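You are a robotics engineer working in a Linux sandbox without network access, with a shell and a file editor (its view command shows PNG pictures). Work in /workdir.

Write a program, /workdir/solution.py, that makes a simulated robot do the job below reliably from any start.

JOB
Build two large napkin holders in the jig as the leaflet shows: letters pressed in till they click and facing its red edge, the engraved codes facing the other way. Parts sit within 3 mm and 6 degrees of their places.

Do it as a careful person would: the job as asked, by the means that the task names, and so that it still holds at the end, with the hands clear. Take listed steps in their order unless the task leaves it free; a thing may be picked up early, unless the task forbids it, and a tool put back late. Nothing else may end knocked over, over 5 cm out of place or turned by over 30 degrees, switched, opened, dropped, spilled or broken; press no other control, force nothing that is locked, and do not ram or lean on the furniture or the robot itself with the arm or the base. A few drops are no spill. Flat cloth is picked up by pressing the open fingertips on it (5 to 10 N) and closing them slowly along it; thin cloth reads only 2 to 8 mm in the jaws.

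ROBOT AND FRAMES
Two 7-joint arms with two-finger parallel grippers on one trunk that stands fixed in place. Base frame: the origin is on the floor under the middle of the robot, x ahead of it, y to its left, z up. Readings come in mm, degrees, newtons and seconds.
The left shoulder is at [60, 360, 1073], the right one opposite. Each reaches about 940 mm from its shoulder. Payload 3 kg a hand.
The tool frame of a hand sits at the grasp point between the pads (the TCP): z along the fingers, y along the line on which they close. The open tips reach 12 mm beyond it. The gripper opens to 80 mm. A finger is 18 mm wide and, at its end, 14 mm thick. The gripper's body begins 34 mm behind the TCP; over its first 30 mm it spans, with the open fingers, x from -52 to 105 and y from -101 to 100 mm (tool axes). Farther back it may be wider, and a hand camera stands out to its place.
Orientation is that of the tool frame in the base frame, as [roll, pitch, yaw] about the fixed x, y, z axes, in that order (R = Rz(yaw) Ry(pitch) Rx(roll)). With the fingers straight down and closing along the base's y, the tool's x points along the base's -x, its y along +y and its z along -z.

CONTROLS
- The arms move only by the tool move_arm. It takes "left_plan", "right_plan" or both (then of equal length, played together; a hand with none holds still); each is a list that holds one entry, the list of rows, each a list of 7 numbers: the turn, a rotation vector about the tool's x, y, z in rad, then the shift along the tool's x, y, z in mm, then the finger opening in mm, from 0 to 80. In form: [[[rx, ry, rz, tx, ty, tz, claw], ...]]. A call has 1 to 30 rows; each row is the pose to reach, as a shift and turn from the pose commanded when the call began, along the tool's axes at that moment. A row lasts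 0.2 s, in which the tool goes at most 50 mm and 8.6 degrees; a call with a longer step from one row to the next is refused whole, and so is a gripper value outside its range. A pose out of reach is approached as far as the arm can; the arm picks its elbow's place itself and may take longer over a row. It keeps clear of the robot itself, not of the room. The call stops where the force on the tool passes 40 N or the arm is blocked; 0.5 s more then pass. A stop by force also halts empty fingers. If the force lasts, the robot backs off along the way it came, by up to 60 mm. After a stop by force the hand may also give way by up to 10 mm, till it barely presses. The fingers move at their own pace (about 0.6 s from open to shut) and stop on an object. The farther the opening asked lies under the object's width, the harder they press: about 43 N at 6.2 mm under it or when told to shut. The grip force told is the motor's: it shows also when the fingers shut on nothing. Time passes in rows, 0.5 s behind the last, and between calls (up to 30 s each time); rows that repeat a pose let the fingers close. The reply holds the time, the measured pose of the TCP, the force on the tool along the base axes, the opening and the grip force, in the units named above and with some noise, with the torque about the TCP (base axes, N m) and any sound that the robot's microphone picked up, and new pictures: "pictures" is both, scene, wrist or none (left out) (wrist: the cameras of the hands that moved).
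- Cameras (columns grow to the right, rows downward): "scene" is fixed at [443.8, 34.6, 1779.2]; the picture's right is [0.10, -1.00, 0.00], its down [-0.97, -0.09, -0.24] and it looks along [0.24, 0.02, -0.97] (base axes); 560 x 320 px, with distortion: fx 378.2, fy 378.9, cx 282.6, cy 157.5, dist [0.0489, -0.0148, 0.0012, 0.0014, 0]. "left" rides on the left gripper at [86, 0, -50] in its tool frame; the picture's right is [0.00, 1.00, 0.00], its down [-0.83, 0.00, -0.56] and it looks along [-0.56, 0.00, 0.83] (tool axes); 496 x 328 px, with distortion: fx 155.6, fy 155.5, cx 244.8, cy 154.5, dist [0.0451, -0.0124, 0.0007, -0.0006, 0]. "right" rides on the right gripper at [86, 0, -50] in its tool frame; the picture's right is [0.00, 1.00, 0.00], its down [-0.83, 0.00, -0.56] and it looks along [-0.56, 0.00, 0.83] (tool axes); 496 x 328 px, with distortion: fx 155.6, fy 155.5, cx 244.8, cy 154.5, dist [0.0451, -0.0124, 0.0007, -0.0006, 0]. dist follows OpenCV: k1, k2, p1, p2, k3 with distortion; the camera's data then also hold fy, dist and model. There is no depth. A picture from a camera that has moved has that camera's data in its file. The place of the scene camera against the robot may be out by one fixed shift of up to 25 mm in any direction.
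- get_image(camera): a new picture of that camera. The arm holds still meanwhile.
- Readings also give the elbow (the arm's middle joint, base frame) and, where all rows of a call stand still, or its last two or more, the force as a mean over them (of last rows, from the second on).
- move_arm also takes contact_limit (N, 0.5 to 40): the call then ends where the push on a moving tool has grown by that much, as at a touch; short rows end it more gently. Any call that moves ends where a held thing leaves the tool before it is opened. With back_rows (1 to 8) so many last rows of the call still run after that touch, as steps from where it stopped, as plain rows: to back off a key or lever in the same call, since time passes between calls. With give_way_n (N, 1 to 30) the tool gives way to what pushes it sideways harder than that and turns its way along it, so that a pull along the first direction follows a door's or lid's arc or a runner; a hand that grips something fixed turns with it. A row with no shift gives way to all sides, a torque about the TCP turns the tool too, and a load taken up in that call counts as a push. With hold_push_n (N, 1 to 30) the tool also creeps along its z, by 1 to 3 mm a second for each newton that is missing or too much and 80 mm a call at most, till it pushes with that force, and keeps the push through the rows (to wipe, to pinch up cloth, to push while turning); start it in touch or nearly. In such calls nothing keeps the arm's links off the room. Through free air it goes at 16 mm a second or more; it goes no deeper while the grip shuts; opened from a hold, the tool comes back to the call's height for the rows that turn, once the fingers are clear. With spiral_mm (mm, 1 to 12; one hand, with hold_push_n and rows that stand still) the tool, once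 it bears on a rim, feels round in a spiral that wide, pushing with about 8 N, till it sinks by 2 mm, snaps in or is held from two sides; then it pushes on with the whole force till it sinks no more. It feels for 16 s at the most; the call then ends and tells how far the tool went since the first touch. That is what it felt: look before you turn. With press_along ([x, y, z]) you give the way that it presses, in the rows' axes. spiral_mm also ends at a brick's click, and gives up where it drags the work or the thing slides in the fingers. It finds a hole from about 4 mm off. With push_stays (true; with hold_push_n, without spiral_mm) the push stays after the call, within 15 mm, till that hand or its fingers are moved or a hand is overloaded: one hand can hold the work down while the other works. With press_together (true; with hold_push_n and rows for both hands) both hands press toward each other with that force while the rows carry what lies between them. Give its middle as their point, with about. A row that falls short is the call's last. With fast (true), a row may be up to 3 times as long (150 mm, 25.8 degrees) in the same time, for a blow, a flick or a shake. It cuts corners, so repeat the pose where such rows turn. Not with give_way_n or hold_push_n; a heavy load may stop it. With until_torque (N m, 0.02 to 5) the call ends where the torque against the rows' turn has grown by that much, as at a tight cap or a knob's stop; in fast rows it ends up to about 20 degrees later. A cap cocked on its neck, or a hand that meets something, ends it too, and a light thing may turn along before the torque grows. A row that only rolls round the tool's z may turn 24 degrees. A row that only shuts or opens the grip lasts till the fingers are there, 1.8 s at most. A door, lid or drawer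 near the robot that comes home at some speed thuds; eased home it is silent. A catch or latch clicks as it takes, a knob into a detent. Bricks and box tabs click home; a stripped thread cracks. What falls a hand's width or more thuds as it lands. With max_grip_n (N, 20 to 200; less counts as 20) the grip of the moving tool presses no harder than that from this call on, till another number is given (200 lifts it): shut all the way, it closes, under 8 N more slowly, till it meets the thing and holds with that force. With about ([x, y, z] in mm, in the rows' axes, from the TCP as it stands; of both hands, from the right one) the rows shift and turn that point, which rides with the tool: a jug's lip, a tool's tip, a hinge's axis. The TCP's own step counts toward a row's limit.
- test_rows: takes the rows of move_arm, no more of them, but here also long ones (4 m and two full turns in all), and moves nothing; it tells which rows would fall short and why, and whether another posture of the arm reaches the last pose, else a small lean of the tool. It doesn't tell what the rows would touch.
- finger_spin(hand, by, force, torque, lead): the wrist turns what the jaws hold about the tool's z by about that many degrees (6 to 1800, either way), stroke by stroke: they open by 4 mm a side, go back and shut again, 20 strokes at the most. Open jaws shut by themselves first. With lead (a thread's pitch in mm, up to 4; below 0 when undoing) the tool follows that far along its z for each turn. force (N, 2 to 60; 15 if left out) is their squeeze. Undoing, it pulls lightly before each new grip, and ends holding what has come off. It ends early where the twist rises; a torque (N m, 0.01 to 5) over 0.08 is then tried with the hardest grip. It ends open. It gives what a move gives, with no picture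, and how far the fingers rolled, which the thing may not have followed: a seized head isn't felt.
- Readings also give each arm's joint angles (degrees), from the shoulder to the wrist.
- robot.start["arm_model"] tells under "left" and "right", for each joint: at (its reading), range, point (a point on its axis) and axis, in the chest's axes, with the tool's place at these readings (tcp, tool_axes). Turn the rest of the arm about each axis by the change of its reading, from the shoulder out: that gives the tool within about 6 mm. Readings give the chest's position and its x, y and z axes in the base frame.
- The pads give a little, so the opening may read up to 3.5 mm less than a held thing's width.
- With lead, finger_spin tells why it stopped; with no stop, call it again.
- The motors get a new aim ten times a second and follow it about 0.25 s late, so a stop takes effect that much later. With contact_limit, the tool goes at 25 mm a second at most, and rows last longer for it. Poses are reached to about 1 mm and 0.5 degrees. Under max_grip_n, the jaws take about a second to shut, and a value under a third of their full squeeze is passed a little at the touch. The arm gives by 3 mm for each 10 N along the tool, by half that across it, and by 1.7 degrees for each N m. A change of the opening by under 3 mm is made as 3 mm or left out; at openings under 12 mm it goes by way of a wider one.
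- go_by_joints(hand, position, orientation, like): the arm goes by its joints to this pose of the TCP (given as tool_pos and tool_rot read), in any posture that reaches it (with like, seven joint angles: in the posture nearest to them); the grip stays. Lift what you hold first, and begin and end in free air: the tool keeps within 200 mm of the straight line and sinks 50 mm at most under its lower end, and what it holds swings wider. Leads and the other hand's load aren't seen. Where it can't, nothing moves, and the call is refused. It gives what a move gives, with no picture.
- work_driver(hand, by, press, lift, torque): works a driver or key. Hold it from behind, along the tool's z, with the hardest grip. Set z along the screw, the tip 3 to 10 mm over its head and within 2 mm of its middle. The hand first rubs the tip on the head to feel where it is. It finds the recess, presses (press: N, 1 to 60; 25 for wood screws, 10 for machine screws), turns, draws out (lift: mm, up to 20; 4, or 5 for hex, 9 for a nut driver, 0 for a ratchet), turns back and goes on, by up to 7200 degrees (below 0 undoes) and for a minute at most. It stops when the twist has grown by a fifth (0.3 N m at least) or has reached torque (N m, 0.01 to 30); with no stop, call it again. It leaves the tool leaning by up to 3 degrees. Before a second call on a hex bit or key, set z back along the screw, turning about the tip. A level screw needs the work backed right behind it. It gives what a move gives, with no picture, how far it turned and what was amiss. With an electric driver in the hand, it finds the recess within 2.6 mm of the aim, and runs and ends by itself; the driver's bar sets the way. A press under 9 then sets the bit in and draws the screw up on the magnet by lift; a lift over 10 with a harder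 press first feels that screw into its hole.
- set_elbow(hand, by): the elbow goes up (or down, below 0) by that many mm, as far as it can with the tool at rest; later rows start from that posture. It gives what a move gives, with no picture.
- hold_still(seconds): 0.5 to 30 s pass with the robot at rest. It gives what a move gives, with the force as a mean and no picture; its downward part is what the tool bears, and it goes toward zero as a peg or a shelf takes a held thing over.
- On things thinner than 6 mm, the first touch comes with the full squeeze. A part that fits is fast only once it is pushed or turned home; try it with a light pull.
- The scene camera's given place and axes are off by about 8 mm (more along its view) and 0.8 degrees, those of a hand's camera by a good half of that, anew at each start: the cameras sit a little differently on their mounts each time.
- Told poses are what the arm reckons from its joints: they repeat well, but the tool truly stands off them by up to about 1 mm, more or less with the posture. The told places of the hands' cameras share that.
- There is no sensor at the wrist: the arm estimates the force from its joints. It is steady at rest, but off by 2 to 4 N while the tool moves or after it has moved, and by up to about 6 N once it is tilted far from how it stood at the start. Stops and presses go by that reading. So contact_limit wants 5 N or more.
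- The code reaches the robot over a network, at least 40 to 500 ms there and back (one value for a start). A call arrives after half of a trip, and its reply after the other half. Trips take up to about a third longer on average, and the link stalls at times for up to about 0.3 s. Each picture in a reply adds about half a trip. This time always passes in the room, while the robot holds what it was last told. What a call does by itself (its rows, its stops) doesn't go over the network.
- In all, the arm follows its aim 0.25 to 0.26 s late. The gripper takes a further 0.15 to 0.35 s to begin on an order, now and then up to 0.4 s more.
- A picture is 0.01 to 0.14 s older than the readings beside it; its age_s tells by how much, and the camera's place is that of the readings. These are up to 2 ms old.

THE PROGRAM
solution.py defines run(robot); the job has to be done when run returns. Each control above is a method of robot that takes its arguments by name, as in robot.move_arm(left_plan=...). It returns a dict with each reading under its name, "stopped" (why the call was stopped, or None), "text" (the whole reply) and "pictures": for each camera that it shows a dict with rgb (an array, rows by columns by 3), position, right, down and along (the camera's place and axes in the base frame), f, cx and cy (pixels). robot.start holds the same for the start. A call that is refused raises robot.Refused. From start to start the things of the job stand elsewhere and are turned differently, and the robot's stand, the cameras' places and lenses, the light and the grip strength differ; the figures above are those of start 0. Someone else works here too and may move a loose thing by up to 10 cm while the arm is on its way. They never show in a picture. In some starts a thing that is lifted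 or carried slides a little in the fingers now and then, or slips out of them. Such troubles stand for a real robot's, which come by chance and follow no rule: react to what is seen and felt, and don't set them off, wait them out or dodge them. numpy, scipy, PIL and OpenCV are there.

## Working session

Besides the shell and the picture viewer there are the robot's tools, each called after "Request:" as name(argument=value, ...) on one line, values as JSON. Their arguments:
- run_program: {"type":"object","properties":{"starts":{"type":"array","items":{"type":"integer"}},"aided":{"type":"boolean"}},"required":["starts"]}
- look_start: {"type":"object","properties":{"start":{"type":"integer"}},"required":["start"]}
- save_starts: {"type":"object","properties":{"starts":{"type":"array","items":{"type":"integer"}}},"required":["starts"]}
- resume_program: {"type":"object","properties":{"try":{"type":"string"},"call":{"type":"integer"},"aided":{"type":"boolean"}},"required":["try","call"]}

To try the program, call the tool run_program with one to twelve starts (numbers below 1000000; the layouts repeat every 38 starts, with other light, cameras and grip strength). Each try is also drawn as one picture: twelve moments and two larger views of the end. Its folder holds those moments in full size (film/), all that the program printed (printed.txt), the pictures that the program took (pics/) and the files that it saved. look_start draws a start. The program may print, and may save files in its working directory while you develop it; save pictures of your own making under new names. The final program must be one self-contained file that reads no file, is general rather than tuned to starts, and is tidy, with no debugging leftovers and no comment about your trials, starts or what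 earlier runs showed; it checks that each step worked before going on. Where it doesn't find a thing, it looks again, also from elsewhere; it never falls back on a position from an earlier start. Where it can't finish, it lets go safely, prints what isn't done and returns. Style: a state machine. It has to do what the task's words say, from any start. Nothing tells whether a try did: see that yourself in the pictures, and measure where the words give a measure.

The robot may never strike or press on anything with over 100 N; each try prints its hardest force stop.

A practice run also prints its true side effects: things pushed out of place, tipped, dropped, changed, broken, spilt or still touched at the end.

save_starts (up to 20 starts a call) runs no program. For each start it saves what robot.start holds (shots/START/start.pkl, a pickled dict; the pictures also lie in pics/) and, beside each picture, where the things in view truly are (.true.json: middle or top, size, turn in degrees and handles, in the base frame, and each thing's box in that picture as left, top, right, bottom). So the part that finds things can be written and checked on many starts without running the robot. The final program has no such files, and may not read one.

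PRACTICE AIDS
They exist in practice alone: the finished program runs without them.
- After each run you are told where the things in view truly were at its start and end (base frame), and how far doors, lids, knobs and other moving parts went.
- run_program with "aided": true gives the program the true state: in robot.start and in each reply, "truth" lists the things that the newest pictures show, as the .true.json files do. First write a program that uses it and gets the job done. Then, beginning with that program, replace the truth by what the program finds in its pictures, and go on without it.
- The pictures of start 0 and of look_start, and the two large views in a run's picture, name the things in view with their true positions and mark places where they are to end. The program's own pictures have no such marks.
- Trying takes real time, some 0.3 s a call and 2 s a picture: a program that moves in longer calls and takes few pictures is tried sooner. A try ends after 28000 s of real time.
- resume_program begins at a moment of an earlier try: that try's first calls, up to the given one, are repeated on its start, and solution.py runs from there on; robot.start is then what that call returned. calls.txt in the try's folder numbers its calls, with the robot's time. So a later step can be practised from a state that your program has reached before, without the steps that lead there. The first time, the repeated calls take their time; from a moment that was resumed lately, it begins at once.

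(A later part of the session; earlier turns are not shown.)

```bash
cd /workdir && cat src/1_geometry.py src/2_vision.py
```

```text
"""Builds two napkin holders in the jig, each kit with the arm on its side.

Lengths are in mm and angles in degrees. Poses are 4 x 4 matrices. The frame of a part has u to
the right and v upward as one reads it, and w out of its face, in which the origin lies. The
jig's frame has u to the right, v away from the red edge and w up from the pockets' floor.
"""
from collections import Counter
from contextlib import suppress
from dataclasses import dataclass
from enum import Enum, auto
from functools import lru_cache
from itertools import product

import cv2
import numpy as np
from scipy.ndimage import gaussian_filter1d, map_coordinates
from scipy.optimize import least_squares
from scipy.spatial.distance import cdist
from scipy.spatial.transform import Rotation


# ---------------------------------------------------------------- poses

def shift(x=0.0, y=0.0, z=0.0):
    pose = np.eye(4)
    pose[:3, 3] = x, y, z
    return pose


def turn(axes, degrees):
    pose = np.eye(4)
    pose[:3, :3] = Rotation.from_euler(axes, degrees, degrees=True).as_matrix()
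    return pose


def from_vector(vector):
    """The pose of a rotation vector in degrees followed by a shift."""
    pose = shift(*vector[3:6])
    pose[:3, :3] = cv2.Rodrigues(np.radians(vector[:3]))[0]
    return pose


def to_vector(pose):
    return np.r_[Rotation.from_matrix(pose[:3, :3]).as_rotvec(degrees=True), pose[:3, 3]]


inv = np.linalg.inv
UP = np.array([0.0, 0.0, 1.0])


def apply(pose, points):
    return np.asarray(points, float) @ pose[:3, :3].T + pose[:3, 3]


def gap(a, b):
    """Distance and angle between two poses."""
    vector = to_vector(inv(a) @ b)
    return np.linalg.norm(vector[3:]), np.linalg.norm(vector[:3])


def raised(pose, by):
    return shift(z=by) @ pose


def at_height(pose, z):
    return raised(pose, z - pose[2, 3])


def placed(pose, point):
    return shift(*point - pose[:3, 3]) @ pose


def unit(vector):
    return vector / (np.linalg.norm(vector, axis=-1, keepdims=True) + 1e-12)


def angle_between(a, b):
    return np.degrees(np.arccos(np.clip(unit(a) @ unit(b), -1, 1)))


def aligned(pose, axis, direction):
    """The pose, turned the shortest way till that axis of it has the direction."""
    vector = unit(np.cross(pose[:3, axis], direction)) * angle_between(pose[:3, axis], direction)
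    return placed(from_vector(np.r_[vector, 0, 0, 0]) @ pose, pose[:3, 3])


def heading(pose):
    return np.degrees(np.arctan2(pose[1, 0], pose[0, 0]))


def levelled(pose):
    return shift(*pose[:3, 3]) @ turn('z', heading(pose))


# ---------------------------------------------------------------- the parts

THICKNESS = 5.5                 # plates and characters
PIN_LENGTH = 4.5
FOOT_THICKNESS, FOOT_WIDTH = 9.0, 58.0
SLOT_U, SLOT_V, TAB_WIDTH = 42.0, 22.3, 27.0
PLATE_TOP, SHOULDER, TAB_END = 55.9, -47.4, -55.9
POCKET_U, FENCE_HEIGHT = 95.0, 5.0


def box(u, v, width, height):
    """A rectangle, clockwise."""
    return [(u + a * width / 2, v + b * height / 2) for a, b in ((-1, 1), (1, 1), (1, -1), (-1, -1))]


def oval(u, v, half_width, half_height):
    """An ellipse, counter-clockwise."""
    return [(u + half_width * np.cos(a), v + half_height * np.sin(a)) for a in np.arange(12) * np.pi / 6]


def mirrored(half):
    """A clockwise outline from its right half."""
    return list(half) + [(-u, v) for u, v in reversed(half)]


class Shape:
    """A flat face: bright inside its clockwise outlines and dark inside the others.

    `channel` names the colour that it is bright in. With `bright_walls` its sides have that
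    colour too, so that only the edges which face away from a camera tell where it is.
    """

    def __init__(self, outlines, step, holes=(), margin=4.0, channel='wood', bright_walls=False, thickness=THICKNESS):
        self.outlines = [np.array(outline, float) for outline in outlines]
        self.holes = np.array([(u, v, 0.0) for u, v in holes]).reshape(-1, 3)
        self.half = np.abs(np.vstack(self.outlines)).max(0)
        self.step, self.margin, self.channel, self.bright_walls = step, margin, channel, bright_walls
        self.thickness = thickness
        self.flip = shift(0, 0, -thickness) @ turn('y', 180)        # from the face's frame to the back's, and back
        points, tangents = [], []
        for outline in self.outlines:
            for a, b in zip(outline, np.roll(outline, -1, 0)):
                length = np.linalg.norm(b - a)
                inset = 0.8 if length > 5 else 0.0
                count = max(1, round((length - 2 * inset) / step))
                for t in inset + (np.arange(count) + 0.5) / count * (length - 2 * inset):
                    points.append([*(a + (b - a) * t / length), 0.0])
                    tangents.append([*((b - a) / length), 0.0])
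        self.points, self.tangents = np.array(points), np.array(tangents)

    def template(self, scale, angle):
        """The face as drawn at so many pixels a mm, and the mask of it and its margin."""
        outlines = [o @ turn('z', angle)[:2, :2].T * (scale, -scale) for o in self.outlines]
        half = np.ceil(np.abs(np.vstack(outlines)).max(0) + self.margin * scale).astype(int)
        size = 4 * (2 * half + 1)
        face = np.zeros(size[::-1], np.uint8)
        cv2.fillPoly(face, [np.round(4 * (o + half) + 1.5).astype(np.int32) for o in outlines], 255)
        face = cv2.resize(face, None, fx=0.25, fy=0.25, interpolation=cv2.INTER_AREA)
        mask = np.zeros_like(face)
        hull = cv2.convexHull(np.round(np.vstack(outlines) + half).astype(np.int32))
        cv2.fillPoly(mask, [hull], 1)
        cv2.polylines(mask, [hull], True, 1, max(1, round(2 * self.margin * scale)))
        return face.astype(np.float32) / 255, mask.astype(np.float32)


PLATE_OUTLINE = mirrored([(63, PLATE_TOP), (69, 54.3), (73.4, 49.9), (75, 43.9), (75, SHOULDER),
                          (55.5, SHOULDER), (55.5, TAB_END), (28.5, TAB_END), (28.5, SHOULDER)])
DRILLED = Shape([PLATE_OUTLINE], 3.0, holes=[
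    (-35.75, 49.1), (-5.9, 0.25), (1.85, 49.1), (36.8, 0.15), (-26.15, -9.3),
    (-20.15, -32.45), (-8.75, -8.85), (4.2, -31.65), (18.85, -9.3), (24.85, -32.45)])
ENGRAVED = Shape([PLATE_OUTLINE], 3.0)
SHADED = Shape([PLATE_OUTLINE], 3.0, channel='tint')        # an upright plate before a bright background
FOOT = Shape([box(0, 0, 150, FOOT_WIDTH)] + [
    box(a * SLOT_U, b * SLOT_V, 27.2, 5.6)[::-1] for a in (-1, 1) for b in (-1, 1)], 2.5, thickness=FOOT_THICKNESS)
FENCES = Shape([fence for a in (-1, 1) for b in (-1, 1) for fence in (
    box(a * 63.6, b * 33.5, 23.4, 6.4), box(a * 79.7, b * 24.5, 6.2, 24.6))], 2.5, bright_walls=True)
RED_EDGE = Shape([box(0, 0, 378, 11.6)], 4.0, margin=8.0, channel='red')
PIN = Shape([mirrored([(0.5, 2.25), (1.4, 0.6), (1.4, -2.25)])], 0.6, margin=1.5)
LETTER_K = Shape([[(-17.3, 26.2), (-4.9, 26.2), (-4.9, 7.2), (4.1, 26.2), (17.0, 26.2), (5.4, 2.6),
                   (17.3, -26.3), (4.1, -26.3), (-3.0, -8.0), (-4.9, -11.8), (-4.9, -26.3),
                   (-17.3, -26.3)]], 1.2)
LETTER_N = Shape([[(-19.3, 26.2), (-3.8, 26.2), (5.3, -1.5), (5.3, 26.2), (19.3, 26.2), (19.3, -26.2),
                   (3.8, -26.2), (-5.3, 1.5), (-5.3, -26.2), (-19.3, -26.2)]], 1.2)
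DIGIT_5 = Shape([[(-10.0, 13.85), (9.0, 13.85), (9.0, 9.3), (-3.75, 9.3), (-3.75, 3.3), (-1.1, 4.0),
                  (1.8, 4.1), (5.3, 3.4), (8.2, 1.2), (9.8, -1.9), (10.1, -4.9), (9.7, -8.0),
                  (7.6, -11.3), (4.3, -13.3), (0.3, -13.9), (-4.0, -13.3), (-7.1, -11.6), (-9.2, -8.9),
                  (-9.8, -6.0), (-4.2, -5.9), (-2.6, -8.2), (0.1, -9.3), (2.8, -8.0), (4.2, -4.8),
                  (2.9, -1.6), (0.4, -0.5), (-2.2, -1.2), (-4.1, -2.8), (-10.0, -2.8)]], 1.0)
DIGIT_8 = Shape([mirrored([(1.5, 13.85), (4.15, 13.35), (7.4, 11.45), (9.3, 8.7), (9.65, 5.6), (8.9, 3.05),
                           (7.1, 0.7), (9.2, -1.85), (10.2, -5.45), (9.45, -8.9), (7.4, -11.65),
                           (4.3, -13.35), (1.5, -13.85)]),
                 oval(0, 5.9, 3.55, 3.3), oval(0, -5.2, 3.85, 4.05)], 1.0)


# ---------------------------------------------------------------- vision

BARS = [cv2.line(np.zeros((17, 17), np.uint8), (8 - a, 8 - b), (8 + a, 8 + b), 1) for a, b in (
    (8, 0), (8, 3), (6, 6), (3, 8), (0, 8), (-3, 8), (-6, 6), (-8, 3))]


def camera_pose(picture):
    pose = shift(*picture['position'])
    pose[:3, :3] = Rotation.from_matrix(np.array([picture['right'], picture['down'], picture['along']], float).T).as_matrix()
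    return pose


class View:
    """A picture from a hand, with its camera's told pose, which `mount` corrects in the camera's own axes.
    `white` is the colour that the table has for this camera."""

    def __init__(self, picture, told, mount, white, tool, opening):
        self.told, self.mount, self.white, self.tool = told, mount, white, tool
        self.focal = np.array([picture['f'], picture.get('fy', picture['f'])])
        self.centre = np.array([picture['cx'], picture['cy']])
        self.dist = picture.get('dist', np.zeros(5))
        self.rgb = np.asarray(picture['rgb'], np.float32) / 255
        red, green, blue = np.moveaxis(self.rgb, 2, 0)
        self.light = (red + green) / 2
        self.wood = np.minimum(red, green) - 0.8 * blue
        self.tint = 0.3 * (np.minimum(red, green) - blue) / (green + 0.06)
        self.red = red - np.maximum(green, blue)
        self.free = np.zeros(red.shape, np.uint8)
        self.free[2:-2, 2:-2] = 1
        self._mask_hand(opening)

    def _mask_hand(self, opening):
        def block(*sections):
            points = [(a * x, side * (opening / 2 + y), z) for x, ys, z in sections for y in ys for a in (-1, 1)]
            cv2.fillPoly(self.free, [cv2.convexHull(np.round(self.project(apply(self.tool, points))).astype(np.int32))], 0)

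        for side in (-1, 1):
            block((9.5, (0, 14.5), 12), (9.5, (0, 14.5), -9))
            block((9.5, (7, 14.5), -9), (12, (12, 31), -36))
        self.free[int(self.project(apply(self.tool, (34, 0, -34)))[1]):] = 0

    @property
    def pose(self):
        return self.told @ self.mount

    def project(self, points, pose=None):
        """Pixels of points in the base frame; those out of sight land far outside the picture."""
        pose = self.pose if pose is None else pose
        q = (points - pose[:3, 3]) @ pose[:3, :3]
        depth = np.maximum(q[..., 2], 1.0)
        x, y = q[..., 0] / depth, q[..., 1] / depth
        k1, k2, p1, p2 = self.dist[:4]
        r = np.minimum(x * x + y * y, 4.0)
        radial = 1 + k1 * r + k2 * r * r
        pixels = np.stack([x * radial + 2 * p1 * x * y + p2 * (r + 2 * x * x),
                           y * radial + p1 * (r + 2 * y * y) + 2 * p2 * x * y], -1) * self.focal + self.centre
        return np.where(((q[..., 2] > 1) & (r < 4))[..., None], pixels, -1e3)

    def sees(self, pixels):
        return map_coordinates(self.free, [pixels[..., 1], pixels[..., 0]], order=0) > 0

    def sample(self, image, points):
        """An image's values at rows of points in the base frame."""
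        return cv2.remap(image, self.project(points).astype(np.float32), None, cv2.INTER_LINEAR)

    def hues(self):
        """For each pixel how far it is from the table's white toward red and toward yellow, and how bright it is."""
        red, green, blue = np.moveaxis(cv2.GaussianBlur(self.rgb, (0, 0), 0.6) / self.white + 0.01, 2, 0)
        return np.log(red / green), np.log(green / blue), green

    def balanced(self):
        """The view, with a measure of wood that leaves the bright table dark."""
        red, green, blue = np.moveaxis(self.rgb / self.white * self.white.mean(), 2, 0)
        self.wood = np.maximum(np.minimum(red, green) - 0.9 * blue, 0.03)
        return self

    def flatten(self, channel, plane, half, scale):
        """A channel as it lies on a plane, v upward, and where it is seen."""
        n = np.round(np.array(half) * scale).astype(int)
        u, v = np.meshgrid(np.arange(-n[0], n[0] + 1) / scale, np.arange(n[1], -n[1] - 1, -1) / scale)
        points = apply(plane, np.dstack([u, v, 0 * u]))
        return self.sample(channel, points), self.sample(self.free, points) > 0

    def search(self, shape, plane, reach, angles=(0,), scale=1.0):
        """Matches of a shape on a plane, within reach of its origin: (score, pose), best first."""
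        image, seen = self.flatten(getattr(self, shape.channel), plane, [reach + np.hypot(*shape.half) + shape.margin + 2] * 2, scale)
        seen = seen.astype(np.float32)
        image = image * seen
        middle = np.array(image.shape) // 2
        n = int(reach * scale)
        window = np.s_[middle[0] - n:middle[0] + n + 1, middle[1] - n:middle[1] + n + 1]
        scores = []
        for angle in angles:
            face, mask = shape.template(scale, angle)
            face = cv2.GaussianBlur(face, (0, 0), 0.7) * mask
            count, t, tt, i, ii, it = (cv2.filter2D(a, -1, b)[window].astype(float) for a, b in (
                (seen, mask), (seen, face), (seen, face * face), (image, mask), (image * image, mask), (image, face)))
            count = np.maximum(count, 1)
            spread = np.maximum(tt - t * t / count, 0.02 * count) * (np.maximum(ii - i * i / count, 0) + 0.01 ** 2 * count)
            scores.append((it - t * i / count) / np.sqrt(spread) * np.minimum(1, count / mask.sum() / 0.8))
        best, which = np.max(scores, 0), np.argmax(scores, 0)
        matches = []
        for _ in range(4):
            row, column = np.unravel_index(best.argmax(), best.shape)
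            matches.append((best[row, column], plane @ shift((column - n) / scale, (n - row) / scale) @ turn('z', angles[which[row, column]])))
            cv2.circle(best, (int(column), int(row)), int(shape.half.min() * scale), -1.0, -1)
        return matches

    def facing(self, shape, pose):
        """How squarely the camera sees the shape's face, or below zero its back."""
        return unit(apply(inv(pose), self.pose[:3, 3]) + (0, 0, shape.thickness / 2))[2]

    def edges(self, shape, pose, reach, chosen):
        """Where the outline's points are seen: (points, pixels, normals, weights) and how many were sought."""
        behind = self.facing(shape, pose) < 0
        points = shape.points[chosen] - (0, 0, shape.thickness * behind)
        pixels = self.project(apply(pose, points))
        along = self.project(apply(pose, points + 0.5 * shape.tangents[chosen])) - pixels
        along /= np.linalg.norm(along, axis=1, keepdims=True) + 1e-9
        normals = np.c_[along[:, 1], -along[:, 0]] * (-1 if behind else 1)
        offsets = np.arange(-reach - 1.5, reach + 1.51, 0.25)
        rays = pixels[:, None] + offsets[None, :, None] * normals[:, None]
        visible = self.sees(pixels) & self.sees(pixels - 2 * normals) & self.sees(pixels + normals)
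        if shape.bright_walls:
            visible &= np.cross(shape.tangents[chosen], apply(inv(pose), self.pose[:3, 3]) - points)[:, 2] < 5
        image = getattr(self, shape.channel)
        profile = np.mean([map_coordinates(image, np.moveaxis((rays + d * along[:, None])[..., ::-1], 2, 0), order=1, mode='nearest')
                           for d in (-0.7, 0, 0.7)], 0)
        fall = -4 * gaussian_filter1d(profile, 2.2, axis=1, order=1, mode='nearest')
        peak = 6 + (fall * np.exp(-0.5 * (offsets / (1.2 * reach)) ** 2))[:, 6:-6].argmax(1)
        rows = np.arange(len(points))
        for _ in range(2):
            peak += np.sign(fall[rows, peak + 1] - fall[rows, peak - 1]).astype(int) * (
                np.maximum(fall[rows, peak + 1], fall[rows, peak - 1]) > fall[rows, peak])
        a, b, c = (fall[rows, peak + k] for k in (-1, 0, 1))
        offset = offsets[peak] + 0.125 * (c - a) / np.maximum(2 * b - a - c, 1e-6)
        strong = np.percentile(b[visible], 75) if visible.any() else 1.0
        found = visible & (b >= np.maximum(a, c)) & (b > max(0.012, 0.25 * strong))
        seen = pixels + offset[:, None] * normals
        return (points[found], seen[found], normals[found], np.minimum(b[found] / strong, 1)), visible.sum()

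    def spots(self, points, pose, reach):
        """Where dark holes are seen, in the form of `edges`, as two marks each."""
        found, seen = [], []
        for point, pixel in zip(points, self.project(apply(pose, points))):
            radius = 1.6 * self.focal[0] / np.linalg.norm(apply(pose, point) - self.pose[:3, 3])
            n = int(reach + radius + 5)
            if not self.sees(pixel + np.array(box(0, 0, 2 * radius + 5, 2 * radius + 5))).all():
                continue
            corner = np.round(pixel) - n
            patch = cv2.getRectSubPix(self.light, (2 * n + 1, 2 * n + 1), tuple(np.round(pixel)))
            dark = 1 - patch / np.maximum(cv2.morphologyEx(cv2.GaussianBlur(patch, (0, 0), 0.7), cv2.MORPH_CLOSE, np.ones((int(radius + 3) * 2 + 1,) * 2)), 0.02)
            grid = np.dstack(np.meshgrid(np.arange(2 * n + 1), np.arange(2 * n + 1)))
            smooth = cv2.GaussianBlur(dark, (0, 0), 0.5 * radius)
            at = grid.reshape(-1, 2)[(smooth * (np.linalg.norm(grid - n, axis=2) <= reach + 1)).argmax()]
            depth = dark[at[1], at[0]]
            if depth < 0.2:
                continue
            for _ in range(3):
                weight = np.clip(dark - 0.4 * depth, 0, None) * (np.linalg.norm(grid - at, axis=2) < radius + 2)
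                at = (weight[..., None] * grid).sum((0, 1)) / weight.sum()
            found += [point] * 2
            seen += [corner + at] * 2
        return (np.reshape(found, (-1, 3)), np.reshape(seen, (-1, 2)), np.tile(np.eye(2), (len(found) // 2, 1)), np.full(len(found), 6.0))

    def match_holes(self, holes, guess, reach, spread):
        """The pose near the guess at which a pattern of holes falls on dark dots."""
        scale, half = 2.0, np.abs(holes[:, :2]).max(0) + reach + 8
        image, seen = self.flatten(self.light, guess, half, scale)
        around = cv2.morphologyEx(cv2.GaussianBlur(image, (0, 0), 1.0), cv2.MORPH_CLOSE, np.ones((17, 17)))
        dark = cv2.GaussianBlur(1 - image / np.maximum(around, 0.02), (0, 0), 1.6)
        dark -= np.max([cv2.morphologyEx(dark, cv2.MORPH_OPEN, bar) for bar in BARS], 0)
        dark *= cv2.erode(seen.astype(np.uint8), np.ones((9, 9)))
        rows, columns = np.nonzero((dark == cv2.dilate(dark, np.ones((9, 9)))) & (dark > 0.08))
        if len(rows) < 3:
            return guess
        dots = np.c_[columns - image.shape[1] // 2, image.shape[0] // 2 - rows, 0 * rows] / scale
        worth = np.minimum(dark[rows, columns] / 0.25, 1)

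        def merit(pose):
            return (worth * np.exp(-(cdist(apply(pose, holes), dots) / 3) ** 2)).max(1).sum()

        turned = [turn('z', angle) for angle in np.arange(-12, 13, 3)]
        tries = [shift(*(dot - hole)) @ pose for pose in turned for hole in apply(pose, holes) for dot in dots
                 if np.linalg.norm(dot - hole) <= reach]
        if not tries:
            return guess
        distances = cdist(apply(max(tries, key=merit), holes), dots)
        paired = distances.min(1) < 5
        pixels = self.project(apply(guess, dots[distances.argmin(1)[paired]]))
        x = np.zeros(6)
        for tolerance in (50.0, 2.0):
            x = solve(lambda x: (pixels - self.project(apply(guess @ from_vector(x), holes[paired]))).ravel(), np.ones(pixels.size), x, spread, tolerance)
        return guess @ from_vector(x)

    def misses(self, marks, pose, camera=None):
        points, pixels, normals, _ = marks
        return ((pixels - self.project(apply(pose, points), camera)) * normals).sum(1)


def solve(misses, weights, start, spread, scale):
    """Robust least squares. `spread` is how far each unknown may be expected to lie from zero."""
    x, spread = np.array(start, float), np.asarray(spread, float)
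    for _ in range(4):
        r = misses(x)
        slopes = np.array([(misses(x + step) - r) * 100 for step in np.eye(len(x)) / 100]).T
        w = weights / (1 + (r / scale) ** 2) ** 2 / 0.3 ** 2
        x -= np.linalg.solve(slopes.T @ (w[:, None] * slopes) + np.diag(spread ** -2), slopes.T @ (w * r) + x / spread ** 2)
    return x


FLAT = (0.02, 0.02, 10, 10, 10, 0.02)           # spreads: turns about and shifts along u, v, w
LYING = (0.15, 0.15, 10, 10, 10, 0.5)
FREE = (3, 3, 10, 10, 10, 4)


class Fit:
    """The pose of a shape from its edges and holes in views, and the share of them that agree."""

    def __init__(self, shape, views, guess, spread=LYING, reach=4.0, where=None, holes=None):
        chosen = np.ones(len(shape.points), bool) if where is None else where(shape.points, shape.tangents)
        holes = shape.holes if holes is None else np.reshape(holes, (-1, 3))
        x = np.zeros(7)
        for r in [r for r in (10.0, 6.0, 4.0, 2.5) if r <= reach] + [1.5, 1.5]:
            pose = guess @ from_vector(x)
            edges, sought = zip(*(view.edges(shape, pose, r, chosen) for view in views))
            spots = [view.spots(holes[:len(holes) * (r <= 4)] - (0, 0, shape.thickness * (view.facing(shape, pose) < 0)), pose, r) for view in views]
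            self.marks = [tuple(np.concatenate(pair) for pair in zip(e, s)) for e, s in zip(edges, spots)]
            is_edge = np.concatenate([np.r_[np.ones(len(e[0])), np.zeros(len(s[0]))] for e, s in zip(edges, spots)])

            def misses(x):
                pose = guess @ from_vector(x)
                return np.concatenate([view.misses(m, pose) for view, m in zip(views, self.marks)]) - x[6] * is_edge

            x = solve(misses, np.concatenate([m[3] for m in self.marks]), x, (*spread, 0.15), 0.5 * r)
        self.pose, self.bloom = guess @ from_vector(x), x[6]
        good = np.abs(misses(x)) < 0.7
        self.share = (good * is_edge).sum() / max(sum(sought), 0.3 * chosen.sum() * len(views), 1)
        self.holes = int((good * (1 - is_edge)).sum()) // 2
        self.scatter = np.median(np.abs(misses(x))) if len(good) else np.inf


def calibrate(sightings, height=None):
    """The mount that makes views agree, the things' poses and the scatter in pixels that is left.

    `sightings` holds (shape, view, fit) of things that lie flat and still, at that height if it is
    known. Each view may also be a little off by itself, as the arm's told poses are.
    """
    poses = {shape: at_height(levelled(fit.pose), height or fit.pose[2, 3]) for shape, _, fit in sightings}
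    views = list(dict.fromkeys(view for _, view, _ in sightings))

    def misses(x):
        mount, *errors = [from_vector(vector) for vector in x[1:].reshape(-1, 6)]
        things = {shape: pose @ error for (shape, pose), error in zip(poses.items(), errors)}
        cameras = {view: view.told @ error @ mount for view, error in zip(views, errors[len(poses):])}
        return np.concatenate([view.misses(fit.marks[0], things[shape], cameras[view]) for shape, view, fit in sightings]) - x[0]

    spread = (0.5,) + (0.4, 0.4, 0.4, 4, 4, 4) + (0.1, 0.1, 10, 10, 10, 0.1 if height else 10) * len(poses) + (0.07, 0.07, 0.07, 0.35, 0.35, 0.35) * len(views)
    x = np.zeros(len(spread))
    for scale in (20.0, 0.7):
        x = solve(misses, 0.2 * np.concatenate([fit.marks[0][3] for *_, fit in sightings]), x, spread, scale)
    mount, *errors = [from_vector(vector) for vector in x[1:].reshape(-1, 6)]
    return mount, {shape: pose @ error for (shape, pose), error in zip(poses.items(), errors)}, np.median(np.abs(misses(x)))
```

```bash
cd /workdir && cat src/3_arm.py
```

```text
# ---------------------------------------------------------------- the arms

class Failed(Exception):
    """A step did not work."""


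class Unreached(Failed):
    """The joints did not allow a move."""


AHEAD = turn('z', -90)          # a frame in which v points away from the robot
TRAVEL_HEIGHT = 905.0
LONGEST_STRETCH = 715.0
WRIST_DOWN = np.array((20, 15, 0, 120, 0, 55, -120))            # postures, as joint angles
WRIST_AHEAD = np.array((30, 25, -5, 125, -135, 45, -20))
WRIST_INWARD = np.array((15, 0, 0, 135, 65, 35, 75))
WRIST_ROUND = np.array((45, 35, -38, 110, -20, 52, 110))
WRIST_LEANING = np.array((10, 20, -5, 115, 45, 55, -115))
SWING = ((0, 0, 0), (65, -35, 35), (50, 0, 55), (30, 0, 72), (0, 0, 75))     # from down to ahead: heading, yaw, tilt
WOBBLE = [shift(*(2.0 * (1 - k / 17) * np.array([np.cos(2.1 * k), np.sin(2.1 * k), (-1) ** k]))) for k in range(18)]


def by_corner(pose, side):
    """The tool's pose that puts a corner of the fingertips, toward the camera (1) or away from it (-1), at `pose`."""
    return pose @ shift(-9 * side, 0, -12)


def line(start, end, step=45.0, angle=8.0):
    """Evenly spaced poses after `start`, up to `end`."""
    distance, degrees = gap(start, end)
    count = max(1, int(np.ceil(max(distance / step, degrees / angle))))
    vector = to_vector(inv(start) @ end)
    return [start @ from_vector(vector * k / count) for k in range(1, count + 1)]


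class Arm:
    """One arm. `aim` is the pose last commanded and `pose` the one last measured.
    `load` is the part in the hand and `held` its pose in the tool's frame."""

    def __init__(self, robot, side):
        self.robot, self.side = robot, side
        self.sign = 1 if side == 'left' else -1
        self.chest, self.model = shift(*robot.start['chest position']), robot.start['arm_model'][side]
        self.shoulder = apply(self.chest, self.model['point'][0])
        self.mount, self.white = np.eye(4), np.ones(3, np.float32)
        self.claw, self.clicks = 80.0, 0
        self.load = self.held = None
        self.staging = (560, self.sign * 220, 1010)
        self.parking = shift(430, self.sign * 370, 1000) @ AHEAD @ self.hand(45)
        self.read(robot.start)
        self.aim = self.pose
        self.camera = inv(self.pose) @ camera_pose(robot.start['pictures'][side])

    def read(self, reply, aim=None):
        self.pose = shift(*reply[f'{self.side}_tool_pos']) @ turn('xyz', reply[f'{self.side}_tool_rot'])
        self.force = np.array(reply[f'{self.side}_ft_force'])
        self.opening = reply[f'{self.side}_gripper_width']
        self.joints = np.array(reply[f'{self.side}_joint angles'])
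        self.stopped, self.pictures = reply['stopped'], reply.get('pictures')
        self.aim = self.pose if self.stopped else aim
        self.clicks += 'snap' in reply['text']
        if self.load and (self.opening < 2 or 'left the tool' in reply['text']):
            self.unload(Status.ASTRAY)
            raise Failed(f'it slipped out of the {self.side} hand')

    # ------------------------------------------------------------ poses

    def hand(self, yaw=0.0, tilt=0.0, lean=0.0):
        """An orientation in a frame with w up. At zero the fingers point down and close along u,
        with the camera toward v. Yaw turns the camera outward, lean tips the fingers inward and
        tilt tips them toward v."""
        return turn('zyx', (self.sign * yaw, -self.sign * lean, tilt)) @ turn('xz', (180, 90))

    def pinch(self, u, v, depth, tilt):
        """The tool's pose on a face: closing along u, its lowest edge at (u, v) and that deep."""
        return by_corner(shift(u, v, -depth) @ self.hand(0, tilt), 1 if tilt < 0 else -1)

    def attitude(self, pose):
        """How far the fingers are swung from straight down, as a rotation vector, and the yaw."""
        swing = unit(np.array([pose[1, 2], -pose[0, 2], 0])) * np.degrees(np.arccos(np.clip(-pose[2, 2], -1, 1)))
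        yaw = self.sign * heading(from_vector(np.r_[-swing, 0, 0, 0]) @ pose)
        return np.r_[swing, (yaw + 55) % 360 - 55]

    def stretch(self, pose):
        """The distance from the shoulder to the wrist at this pose."""
        to_wrist = (self.shoulder - pose[:3, 3]) @ pose[:3, :3] + (0, 0, 207)
        return np.hypot(to_wrist[2], np.hypot(*to_wrist[:2]) - 88)

    def bend(self, pose):
        """How far the wrist is bent down from the forearm at this pose, with the elbow up."""
        reach, stretch = apply(pose, (0, 0, -207)) - self.shoulder, min(self.stretch(pose), LONGEST_STRETCH)
        dip = np.arctan2(-reach[2], np.hypot(*reach[:2])) + np.arccos((393 ** 2 + stretch ** 2 - 327 ** 2) / (2 * 393 * stretch))
        return np.degrees(np.arctan2(-pose[2, 2], pose[:2, 2] @ unit(reach[:2])) - dip) - 14

    def forward(self, joints):
        """The tool's pose at these joint angles."""
        pose, tool = self.chest, shift(*self.model['tcp'])
        tool[:3, :3] = np.transpose(self.model['tool_axes'])
        for point, axis, angle in zip(np.array(self.model['point']), np.array(self.model['axis']), joints - self.model['at']):
            pose = pose @ shift(*point) @ from_vector(np.r_[axis * angle, 0, 0, 0]) @ shift(*-point)
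        return pose @ tool

    def solve_joints(self, pose, posture):
        """The joint angles nearest to the posture that give the pose."""
        low, high = np.transpose(self.model['range']) + ((2,), (-2,))
        return least_squares(lambda q: np.r_[to_vector(inv(pose) @ self.forward(q)) * (3, 3, 3, 1, 1, 1), 0.003 * (q - posture)],
                             np.clip(posture, low + 1, high - 1), bounds=(low, high), max_nfev=60).x

    def least_tilt(self, pose_at, start=0.0, limit=LONGEST_STRETCH - 10):
        """The smallest tilt from `start` on at which the arm reaches `pose_at(tilt)`."""
        for tilt in np.arange(start, max(start + 5, 70), 0.5):
            if self.stretch(pose_at(tilt)) <= limit:
                return tilt
        raise Failed(f'the {self.side} arm cannot reach that far')

    def facing(self, place, distance, yaw=0.0, tilt=0.0, lean=0.0, aside=0.0):
        """A pose from which the camera sees the place beside the fingers, or by an angle aside of there."""
        x, y, z = apply(turn('x', aside), (0.33 * distance, 0, -0.95 * distance))
        return place @ self.hand(yaw, tilt, lean) @ shift(x - 86, y, z + 50)

    def over(self, place, distance=130.0, yaw=0.0, tilt=20.0, lean=0.0):
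        """Like `facing`, with more tilt where the reach asks for it."""
        tilt = self.least_tilt(lambda t: self.facing(place, distance, yaw, t, lean), tilt, LONGEST_STRETCH - 20)
        return self.facing(place, distance, yaw, tilt, lean)

    @property
    def turned_up(self):
        """Whether the wrist is turned over, so that the fingers can point ahead."""
        return self.joints[4] < -75 and self.aim[0, 2] > 0.7

    # ------------------------------------------------------------ motions

    def plan(self, poses):
        vectors = [to_vector(inv(self.aim) @ pose) for pose in poses]
        return {f'{self.side}_plan': [[[float(x) for x in (*np.radians(v[:3]), *v[3:], self.claw)] for v in vectors]]}

    def reaches(self, *targets):
        """Whether the joints allow a sweep through these poses."""
        poses = [pose for a, b in zip((self.aim,) + targets, targets) for pose in self.sweep(b, a)[::-4][::-1]]
        text = self.robot.test_rows(**self.plan(poses))['text']  # note
        if 'every row is in reach' not in text: note('unreached', len(targets), self.attitude(targets[-1]).round(), extra(text)[:110])
        return 'every row is in reach' in text  # note
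        return 'every row is in reach' in self.robot.test_rows(**self.plan(poses))['text']

    def play(self, poses, claw=None, **options):
        """Goes through the poses. False if something stopped the arm."""
        self.claw = self.claw if claw is None else claw
        for k in range(0, len(poses), 20):
            self.read(self.robot.move_arm(**self.plan(poses[k:k + 20]), **options), poses[k:k + 20][-1])
            if self.stopped:
                return False
        return True

    def move(self, *targets, step=45.0, angle=8.0):
        """Goes through free air, and checks that it got there."""
        for _ in range(2):
            poses = [p for a, b in zip((self.aim,) + targets, targets) for p in line(a, b, step, angle)]
            if not self.play(poses + poses[-1:]):
                raise Failed(f'the {self.side} arm was stopped ({self.stopped})')
            distance, degrees = gap(self.aim, self.pose)
            if distance < 6 and degrees < 2:
                return
            note('off', to_vector(inv(self.aim) @ self.pose))
            self.aim, targets = self.pose, targets[-1:]
        raise Unreached(f'the {self.side} arm did not get to its pose')

    def sweep(self, target, start=None):
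        """Poses that lead straight to the target and turn the way round that the wrist allows."""
        a, b = (np.r_[self.attitude(pose), pose[:3, 3]] for pose in (self.aim if start is None else start, target))
        count = int(max(np.linalg.norm((b - a)[:3]) + abs(b[3] - a[3]), np.linalg.norm((b - a)[4:]) / 5.5) / 8) + 1
        steps = [a + (b - a) * k / count for k in range(1, count)]
        return [from_vector(np.r_[x[:3], x[4:]]) @ AHEAD @ self.hand(x[3]) for x in steps] + [target]

    def rise(self, height):
        if self.aim[2, 3] < height - 1:
            self.move(at_height(self.aim, height))

    def travel(self, target, height=TRAVEL_HEIGHT):
        """Goes up, across and down."""
        self.rise(height)
        self.move(*self.sweep(at_height(target, max(height, target[2, 3]))))
        if target[2, 3] < height:
            self.move(target)

    def by_joints(self, pose, posture):
        """Goes to the pose by the joints, in the posture nearest to that one. False if there is no way."""
        angles = Rotation.from_matrix(pose[:3, :3]).as_euler('xyz', degrees=True)
        try:
            reply = self.robot.go_by_joints(hand=self.side, position=pose[:3, 3].tolist(), orientation=angles.tolist(),
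                                            like=self.solve_joints(pose, posture).tolist())
        except self.robot.Refused as e:
            note('refused', desc(pose), e)
            return False
        self.read(reply, pose)
        note('joints', self.side, self.joints.round(), '%.1f' % self.robot.dt)
        if self.stopped:
            raise Failed(f'the {self.side} arm was stopped ({self.stopped})')
        return True

    def repose(self, point, orientation, posture):
        """Goes to a point in free air, and there by the joints to that orientation and posture."""
        for x, outward, z in ((0, 0, 0), (-20, 30, 20), (20, -30, 30), (0, 60, 50)):
            spot = np.add(point, (x, self.sign * outward, z))
            with suppress(Unreached):
                self.move(placed(self.aim, spot))
            if self.by_joints(placed(orientation, spot), posture):
                return
        raise Failed(f'the {self.side} wrist found no way to turn over')

    def by_steps(self, poses, posture):
        """Turns the wrist through poses at one place to a posture, in steps so short that the fingers stay near it."""
        self.move(*self.sweep(poses[0]))
        postures = np.linspace(self.joints, posture, len(poses))
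        if not all(self.by_joints(pose, posture) for pose, posture in zip(poses[1:], postures[1:])):
            self.repose(raised(self.aim, 110)[:3, 3], poses[-1], posture)

    def swing(self, place, up):
        """Turns the fingers from down to ahead, or back."""
        poses = [place @ turn('z', self.sign * outward) @ self.hand(yaw, tilt) for outward, yaw, tilt in SWING]
        self.by_steps(poses if up else poses[::-1], WRIST_AHEAD if up else WRIST_DOWN - (0, 0, 0, 0, 0, 0, 45))

    def turn_up(self):
        if not self.turned_up:
            self.repose(self.staging, AHEAD @ self.hand(0, 70), WRIST_AHEAD)

    def park(self):
        """Takes the arm out of the way, in its plain posture."""
        if gap(self.aim, self.parking)[0] > 1:
            with suppress(Unreached):
                self.rise(960)
                if self.turned_up:
                    self.move(shift(*self.staging) @ AHEAD @ self.hand(0, 70))
            self.repose(self.staging, self.parking, WRIST_DOWN)
            self.move(self.parking)

    def stand_off(self):
        """Takes the arm so far out that the other can work on its side."""
        far = shift(-130, self.sign * 240, 90) @ self.parking
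        if gap(self.aim, far)[0] > 1:
            self.park()
            self.move(far)

    def lean(self, target, step=1.5):
        """Goes toward a target that lies a little inside something. Gives the pose at which it rests."""
        self.play(line(self.aim, target, step, 2.0) + [target] * 2)
        return self.pose

    def settle(self, target, tolerance=0.35, point=(0, 0, 0)):
        """Brings a point of the tool's frame to rest where the target has it, in fading wobbles, which free
        the joints of their friction. What is left of the error is the arm's sag, and goes into `aim`."""
        for k in range(6):
            self.move(*[target @ wobble for wobble in WOBBLE])
            error = apply(self.pose, point) - apply(target, point)
            if gap(self.pose, target)[1] > 0.7:
                self.aim = self.pose
            elif (np.abs(error) < tolerance).all():
                break
            else:
                self.aim = shift(*error / (k + 1)) @ self.aim

    def touch(self, place, v, tilt):
        """The pose of a level face, at the height at which the shut fingertips feel it."""
        tips = self.pinch(0, v, 0, tilt)
        self.move(raised(place, 3) @ tips)
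        for depth in (2.5, 4.5, 6.5):
            felt = at_height(place, (self.lean(raised(place, -depth) @ tips, 1) @ inv(tips))[2, 3])
            note('touch', (felt - place)[2, 3], self.force)
            if (felt - place)[2, 3] > 1.3 - depth:
                break
        self.move(raised(felt, 8) @ tips)
        return felt

    # ------------------------------------------------------------ the fingers and the camera

    def grip(self, opening, force=200):
        """Opens or shuts the fingers."""
        self.play([self.aim] * 3, opening, max_grip_n=force)

    def seize(self, part, pose, width, slack=0.0):
        """Shuts the fingers on the part at that pose, and checks that they hold something of that width."""
        before = self.claw
        self.grip(0, part.grip_force)
        note('seize', part.name, self.opening, width)
        if not width - 3.5 - slack < self.opening < width + 2 + slack:
            self.grip(min(max(before, width + 8), 80))
            raise Failed(f'the {self.side} hand did not get hold of it')
        self.load, self.held = part, inv(self.pose) @ pose
        part.status = Status.HELD

    def unload(self, status):
        self.load.pose, self.load.status = self.pose @ self.held, status
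        self.load = None

    def release(self, opening, status):
        """Lets go of the load, which then has that status."""
        self.unload(status)
        self.grip(min(opening, 80))

    def look(self):
        """Comes to rest and takes a picture."""
        self.play([self.aim], pictures='wrist')
        return View(self.pictures[self.side], self.pose @ self.camera, self.mount, self.white, self.pose, self.opening)


def park(arms):
    """Parks the arms, first the one that is most in the other's way."""
    for arm in sorted(arms, key=lambda arm: arm.sign * arm.aim[1, 3] - 300 * arm.turned_up):
        arm.park()
```

```bash
cd /workdir && cat src/4_kit.py
```

```text
# ---------------------------------------------------------------- a kit and its parts

UPRIGHT = turn('x', 90)         # a plate that stands with its face toward the red edge
TABLE, TABLE_EDGE = -8.0, -280.0                # its w and v in the jig's frame
TRAY_TOP = 12.3                 # the faces of the characters on their rails, in the jig's frame
CALIBRATION_VIEWS = [(105, 200, 0, 20), (150, 110, 0, 20), (55, 110, 0, 20), (105, 120, 0, -5), (105, 130, 0, 45),
                     (105, 120, 45, 10), (105, 120, 90, 0, -15), (105, 120, 90, 0, 15), (105, 120, 135, 0),
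                     (135, 110, 180, -10), (75, 110, 180, -10)]
AROUND = np.array(sorted(product(range(-2, 3), repeat=2), key=lambda p: p[0] ** 2 + 1.1 * p[1] ** 2))


class Status(Enum):
    WAITING = auto()            # at its home
    ASTRAY = auto()             # somewhere near its pose
    HELD = auto()
    FITTED = auto()
    LEFT = auto()               # given up


def find_jig(arm):
    """The jig's pose, from its red edge."""
    for x, outward, tilt in ((560, 60, 25), (480, 0, 15), (620, 160, 35), (560, -60, 25)):
        arm.travel(shift(x, outward * arm.sign, 1000) @ AHEAD @ arm.hand(0, tilt))
        view = arm.look()
        score, pose = view.search(RED_EDGE, shift(730, 0, 748) @ AHEAD, 200, range(-12, 13, 3), 0.5)[0]
        fit = Fit(RED_EDGE, [view], pose, FLAT)
        note('jig', score, fit.share)
        if score > 0.5:
            return fit.pose @ shift(0, 46.4)
    raise Failed('the jig was not found')


class Kit:
    """The pocket and the parts on one side, with the arm on that side and the other as its helper."""

    def __init__(self, arm, helper, jig):
        self.arm, self.helper, self.jig = arm, helper, jig
        self.out = -arm.sign
        self.pocket = self.other = self.foot = self.front = self.rear = None
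        self.characters = []

    def place(self, outward, v, w):
        return self.jig @ shift(self.out * outward, v, w)

    def calibrate(self):
        """Finds how the arm's camera sits, from views of the two letters and a touch on one of them."""
        arm = self.arm
        trays = {glyph.shape: glyph.tray for glyph in GLYPHS if not glyph.digit}

        def centre_jig(poses):
            self.jig = shift(*np.mean([(pose - self.place(*trays[shape], TRAY_TOP))[:3, 3] for shape, pose in poses], 0)) @ self.jig

        sightings = []
        for outward, distance, *angles in CALIBRATION_VIEWS:
            arm.travel(arm.over(self.place(outward, -129.5, TRAY_TOP), distance, *angles), 0 if sightings else TRAVEL_HEIGHT)
            view = arm.look()
            matches = {shape: view.search(shape, self.place(*tray, TRAY_TOP), 25 if sightings else 45)[0][1] for shape, tray in trays.items()}
            fits = {shape: Fit(shape, [view], pose, (0.7, 0.7, 10, 10, 10, 5)) for shape, pose in matches.items()}
            seen = [shape for shape in trays if fits[shape].share > 0.6]
            if seen and not sightings:
                centre_jig((shape, matches[shape]) for shape in seen)
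            sightings += [(shape, view, fits[shape]) for shape in seen]
        if len(sightings) < 6:
            raise Failed(f'the {arm.side} camera did not see the letters')
        _, poses, _ = calibrate(sightings)
        letter, v = (poses[LETTER_N], 0) if LETTER_N in poses else (poses[LETTER_K], -6)
        arm.grip(0)
        arm.travel(raised(letter, 20) @ arm.pinch(0, v, 0, 3), 0)
        height = arm.touch(letter, v, 3)[2, 3]
        arm.grip(80)
        arm.mount, poses, scatter = calibrate(sightings, height)
        note('mount', to_vector(arm.mount), scatter, len(sightings))
        if scatter > 0.5:
            raise Failed(f'the views of the {arm.side} camera do not agree')
        centre_jig(poses.items())
        bare = apply(self.jig, [[(self.out * 210, v, TABLE) for v in range(-250, -60, 5)]])
        arm.white = np.median(np.vstack([view.sample(view.rgb, bare)[view.sees(view.project(bare))] for _, view, _ in sightings]), 0)

    def measure_pocket(self):
        arm, self.pocket = self.arm, self.place(POCKET_U, 0, 0)
        views = []
        for distance, *angles in ((150, 0, 30), (130, 90, 10, -10)):
            arm.travel(arm.over(self.pocket @ shift(0, -10), distance, *angles), 860)
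            views.append(arm.look())
        top = raised(self.pocket, FENCE_HEIGHT)
        guesses = [top] + [pose for reach in (6, 25) for _, pose in views[0].search(FENCES, top, reach, (-2, 0, 2))[:1]]
        fit = max((Fit(FENCES, views, guess, LYING[:5] + (3,)) for guess in guesses), key=lambda fit: fit.share)
        note('pocket', desc(fit.pose), fit.share, to_vector(inv(top) @ fit.pose))
        if fit.share < 0.65:
            raise Failed(f'the {arm.side} pocket was not found')
        self.pocket = raised(levelled(fit.pose), -FENCE_HEIGHT)
        self.jig = self.pocket @ shift(-self.out * POCKET_U)

    def list_parts(self, other):
        self.other = other
        self.foot = Foot(self)
        self.front = DrilledPlate(self)
        self.rear = EngravedPlate(self)
        self.characters = [Character(self, glyph) for glyph in GLYPHS]

    def watch(self, height=37.0, tilt=60.0, lean=15.0):
        """The helper's view from the front, of a place that high over the foot."""
        helper = self.helper
        pose = helper.over(self.foot.pose @ shift(-self.out * 20, -25, height), 200, 0, tilt, lean)
        if not helper.turned_up:
            helper.turn_up()
            helper.travel(shift(-50) @ pose)
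        helper.move(pose)
        return helper.look()

    def overhead(self):
        """The arm's view from right above the foot, between the plates."""
        arm = self.arm
        self.helper.park()
        arm.travel(arm.over(levelled(self.foot.pose) @ shift(0, -17), 235, 0, 15), 920)
        return arm.look()


class Part:
    """A part of a kit. It waits at `home`, and `pose` is where it was last seen or left.

    It is built in by `find`, `take` and `install`, once the part that it `needs` is fitted."""
    grip_force, tries_per_grip = 200, 3

    def __init__(self, kit, name, shape, home, needs=None):
        self.kit, self.arm, self.helper, self.out = kit, kit.arm, kit.helper, kit.out
        self.name, self.shape, self.needs = f'{kit.arm.side} {name}', shape, needs
        self.body = np.vstack([shape.points, shape.points - (0, 0, shape.thickness)])
        self.home = self.pose = home
        self.status, self.failures, self.moves = Status.WAITING, 0, 0

    @property
    def due(self):
        """Whether it is the part's turn."""
        return not self.needs or self.needs.status is Status.FITTED

    @property
    def at_home(self):
        return (np.abs(to_vector(inv(self.home) @ self.pose)) < (4, 4, 8, 5, 5, 2.5)).all()

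    def accept(self, fit, share):
        """Takes the fit for the part's pose at home, if it is good enough."""
        note('find', self.name, desc(inv(self.pose) @ fit.pose), fit.share, fit.holes)
        if fit.share < share:
            self.status = Status.ASTRAY
            raise Failed('it is not where it was expected')
        self.pose = fit.pose

    def sight(self, arm, distance, height=TRAVEL_HEIGHT, spread=LYING, **angles):
        """Looks at the part where it lies flat, and fits its shape."""
        arm.travel(arm.over(levelled(self.pose), distance, **angles), height)
        view = arm.look()
        return Fit(self.shape, [view], view.search(self.shape, levelled(self.pose), 25, range(-10, 11, 5))[0][1], spread)

    def back_off(self):
        """Takes the hands out of tight places, after a step has failed."""
        for arm in (self.arm, self.helper):
            if arm.load:
                arm.move(raised(arm.aim, 20))
            elif arm.aim[2, 3] < TRAVEL_HEIGHT + 50:
                arm.move(arm.aim @ shift(0, 0, -25))

    # ------------------------------------------------------------ once it has gone astray

    def recheck(self):
        """Looks for the part in those of its places that a search cannot make out."""

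    def signs(self, pose, views):
        """How much the views speak for the part's back being where the pose has it."""
        return 0.0

    def classify(self):
        """Notes whether the part, as it was found, needs no moving."""
        if self.at_home:
            self.status = Status.WAITING

    def site(self, u, v, angle=None):
        """The frame of a grip, which closes along its x: at that angle to u, or else on the faces."""
        return shift(u, v, -self.shape.thickness / 2) @ (turn('y', 90) if angle is None else turn('z', angle))

    def entries(self):
        """Poses in which the arm may bring the part to its seat, with a cost for each."""
        return []

    def remaining(self, poses):
        """A cost of what is left to do once the part is let go in these orientations."""
        slant = np.degrees(np.arccos(np.clip(poses[:, 2, 2], -1, 1)))
        falls_back = slant < 82 - np.degrees(np.arctan(self.shape.thickness / 2 / self.shape.half.min()))
        askew = 3 - (poses[:, :3, :3] * self.home[:3, :3]).sum((1, 2))
        return np.select([falls_back, slant > 160], [15 + (slant / 25) ** 2 + askew, 70.0], np.inf)


class Foot(Part):
    def __init__(self, kit):
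        super().__init__(kit, 'foot', FOOT, kit.place(315, -200.5, 14.6))

    @property
    def seat(self):
        return raised(self.kit.pocket, FOOT_THICKNESS)

    def tipped(self, tilt):
        """The foot in its pocket, with its far edge raised."""
        return self.kit.pocket @ shift(0, -FOOT_WIDTH / 2) @ turn('x', tilt) @ shift(0, FOOT_WIDTH / 2, FOOT_THICKNESS)

    def find(self):
        self.helper.park()
        self.accept(self.sight(self.arm, 170, yaw=180, tilt=0), 0.45)

    def take(self):
        """Pushes the foot a little away from the rack behind it, and grips it across its width."""
        arm = self.arm
        arm.grip(0)
        start, end = (by_corner(levelled(self.pose) @ shift(0, v, -6) @ arm.hand(180, 10), 1) for v in (34, 22))
        arm.travel(start, 0)
        arm.move(end, step=3)
        arm.move(raised(start, 25))
        arm.grip(80)
        self.pose = self.pose @ shift(0, -8)
        self.accept(self.sight(arm, 170, 0, yaw=180, tilt=0), 0.45)
        gripped = levelled(self.pose) @ shift(0, -7)
        arm.travel(by_corner(gripped @ shift(self.out * 10, 0, -6) @ arm.hand(90, 3, 20), 1))
        arm.seize(self, gripped, FOOT_WIDTH)
        arm.move(shift(-15, 0, 30) @ arm.aim)

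    def measure_hold(self):
        arm = self.arm
        fit = Fit(FOOT, [arm.look()], arm.pose @ arm.held, FREE, 10)
        note('held', desc(inv(arm.pose @ arm.held) @ fit.pose), fit.share)
        arm.held = inv(arm.pose) @ fit.pose

    def install(self):
        """Lays the foot between the fences. Where the reach asks for a tilt, it is slid against the near ones."""
        arm, pocket = self.arm, self.kit.pocket

        def pose_at(tilt, u=0.0, v=0.0, w=0.0):
            return pocket @ shift(u, v, w) @ inv(pocket) @ self.tipped(tilt) @ inv(arm.held)

        self.measure_hold()
        tilt = arm.least_tilt(lambda t: pose_at(t, 0, 2), 1)
        behind = 2.5 if tilt > 7 else 0.0
        if gap(arm.aim, pose_at(tilt))[0] > 80:
            arm.move(*[placed(arm.aim, self.kit.place(70, v, 45)[:3, 3]) for v in (-200, -65)])
        arm.travel(pose_at(tilt, 0, behind, 25), 0)
        self.measure_hold()
        for u, v in 1.2 * AROUND[:9] + (0, behind):
            arm.settle(pose_at(tilt, u, v, 9), 0.5)
            height = (arm.lean(pose_at(tilt, u, v, -2)) - pose_at(tilt))[2, 3]
            note('down', tilt, u, v, height, arm.force)
            if height < (4.4 if behind else 2.5):
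                break
        else:
            raise Failed('it did not go between the fences')
        arm.lean(pose_at(tilt, u, v, height))
        if behind:
            arm.lean(pose_at(tilt, u, -2, height), 1)
            arm.lean(placed(arm.aim, arm.pose[:3, 3]))
        arm.release(FOOT_WIDTH + 6, Status.ASTRAY)
        arm.move(raised(arm.aim, 30))
        arm.grip(80)
        self.pose = self.seat
        self.accept(self.sight(arm, 140, 0, FREE, tilt=25), 0.45)
        if not self.seated(self.pose):
            raise Failed('it does not lie flat in its pocket')
        self.status = Status.FITTED

    def measure_seat(self):
        """Looks again where the foot lies, past the plate that stands in its front slots."""
        fit = Fit(FOOT, [self.kit.overhead()], self.pose, LYING, 4, lambda points, _: points[:, 1] > -12)
        note('foot', to_vector(inv(self.pose) @ fit.pose), to_vector(inv(self.seat) @ fit.pose), fit.share)
        if fit.share > 0.5 and self.seated(fit.pose):
            self.pose = fit.pose

    def seated(self, pose):
        error = to_vector(inv(self.seat) @ pose)
        return np.abs(error[:3]).max() < 2.5 and np.abs(error[3:]).max() < 3

    def classify(self):
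        super().classify()
        if self.seated(self.pose):
            self.status = Status.FITTED

    def sites(self):
        """Where the part can be gripped: the grip's frame, the width there and a cost."""
        return ([(self.site(u, 0, 90), FOOT_WIDTH, abs(u) / 10) for u in (0, -20, 20, -45, 45)]
                + [(self.site(0, v), FOOT_THICKNESS, 5) for v in (-20, 20)])

    def entries(self):
        return [(self.tipped(tilt), tilt / 4) for tilt in (1, 8, 15, 22)]
```

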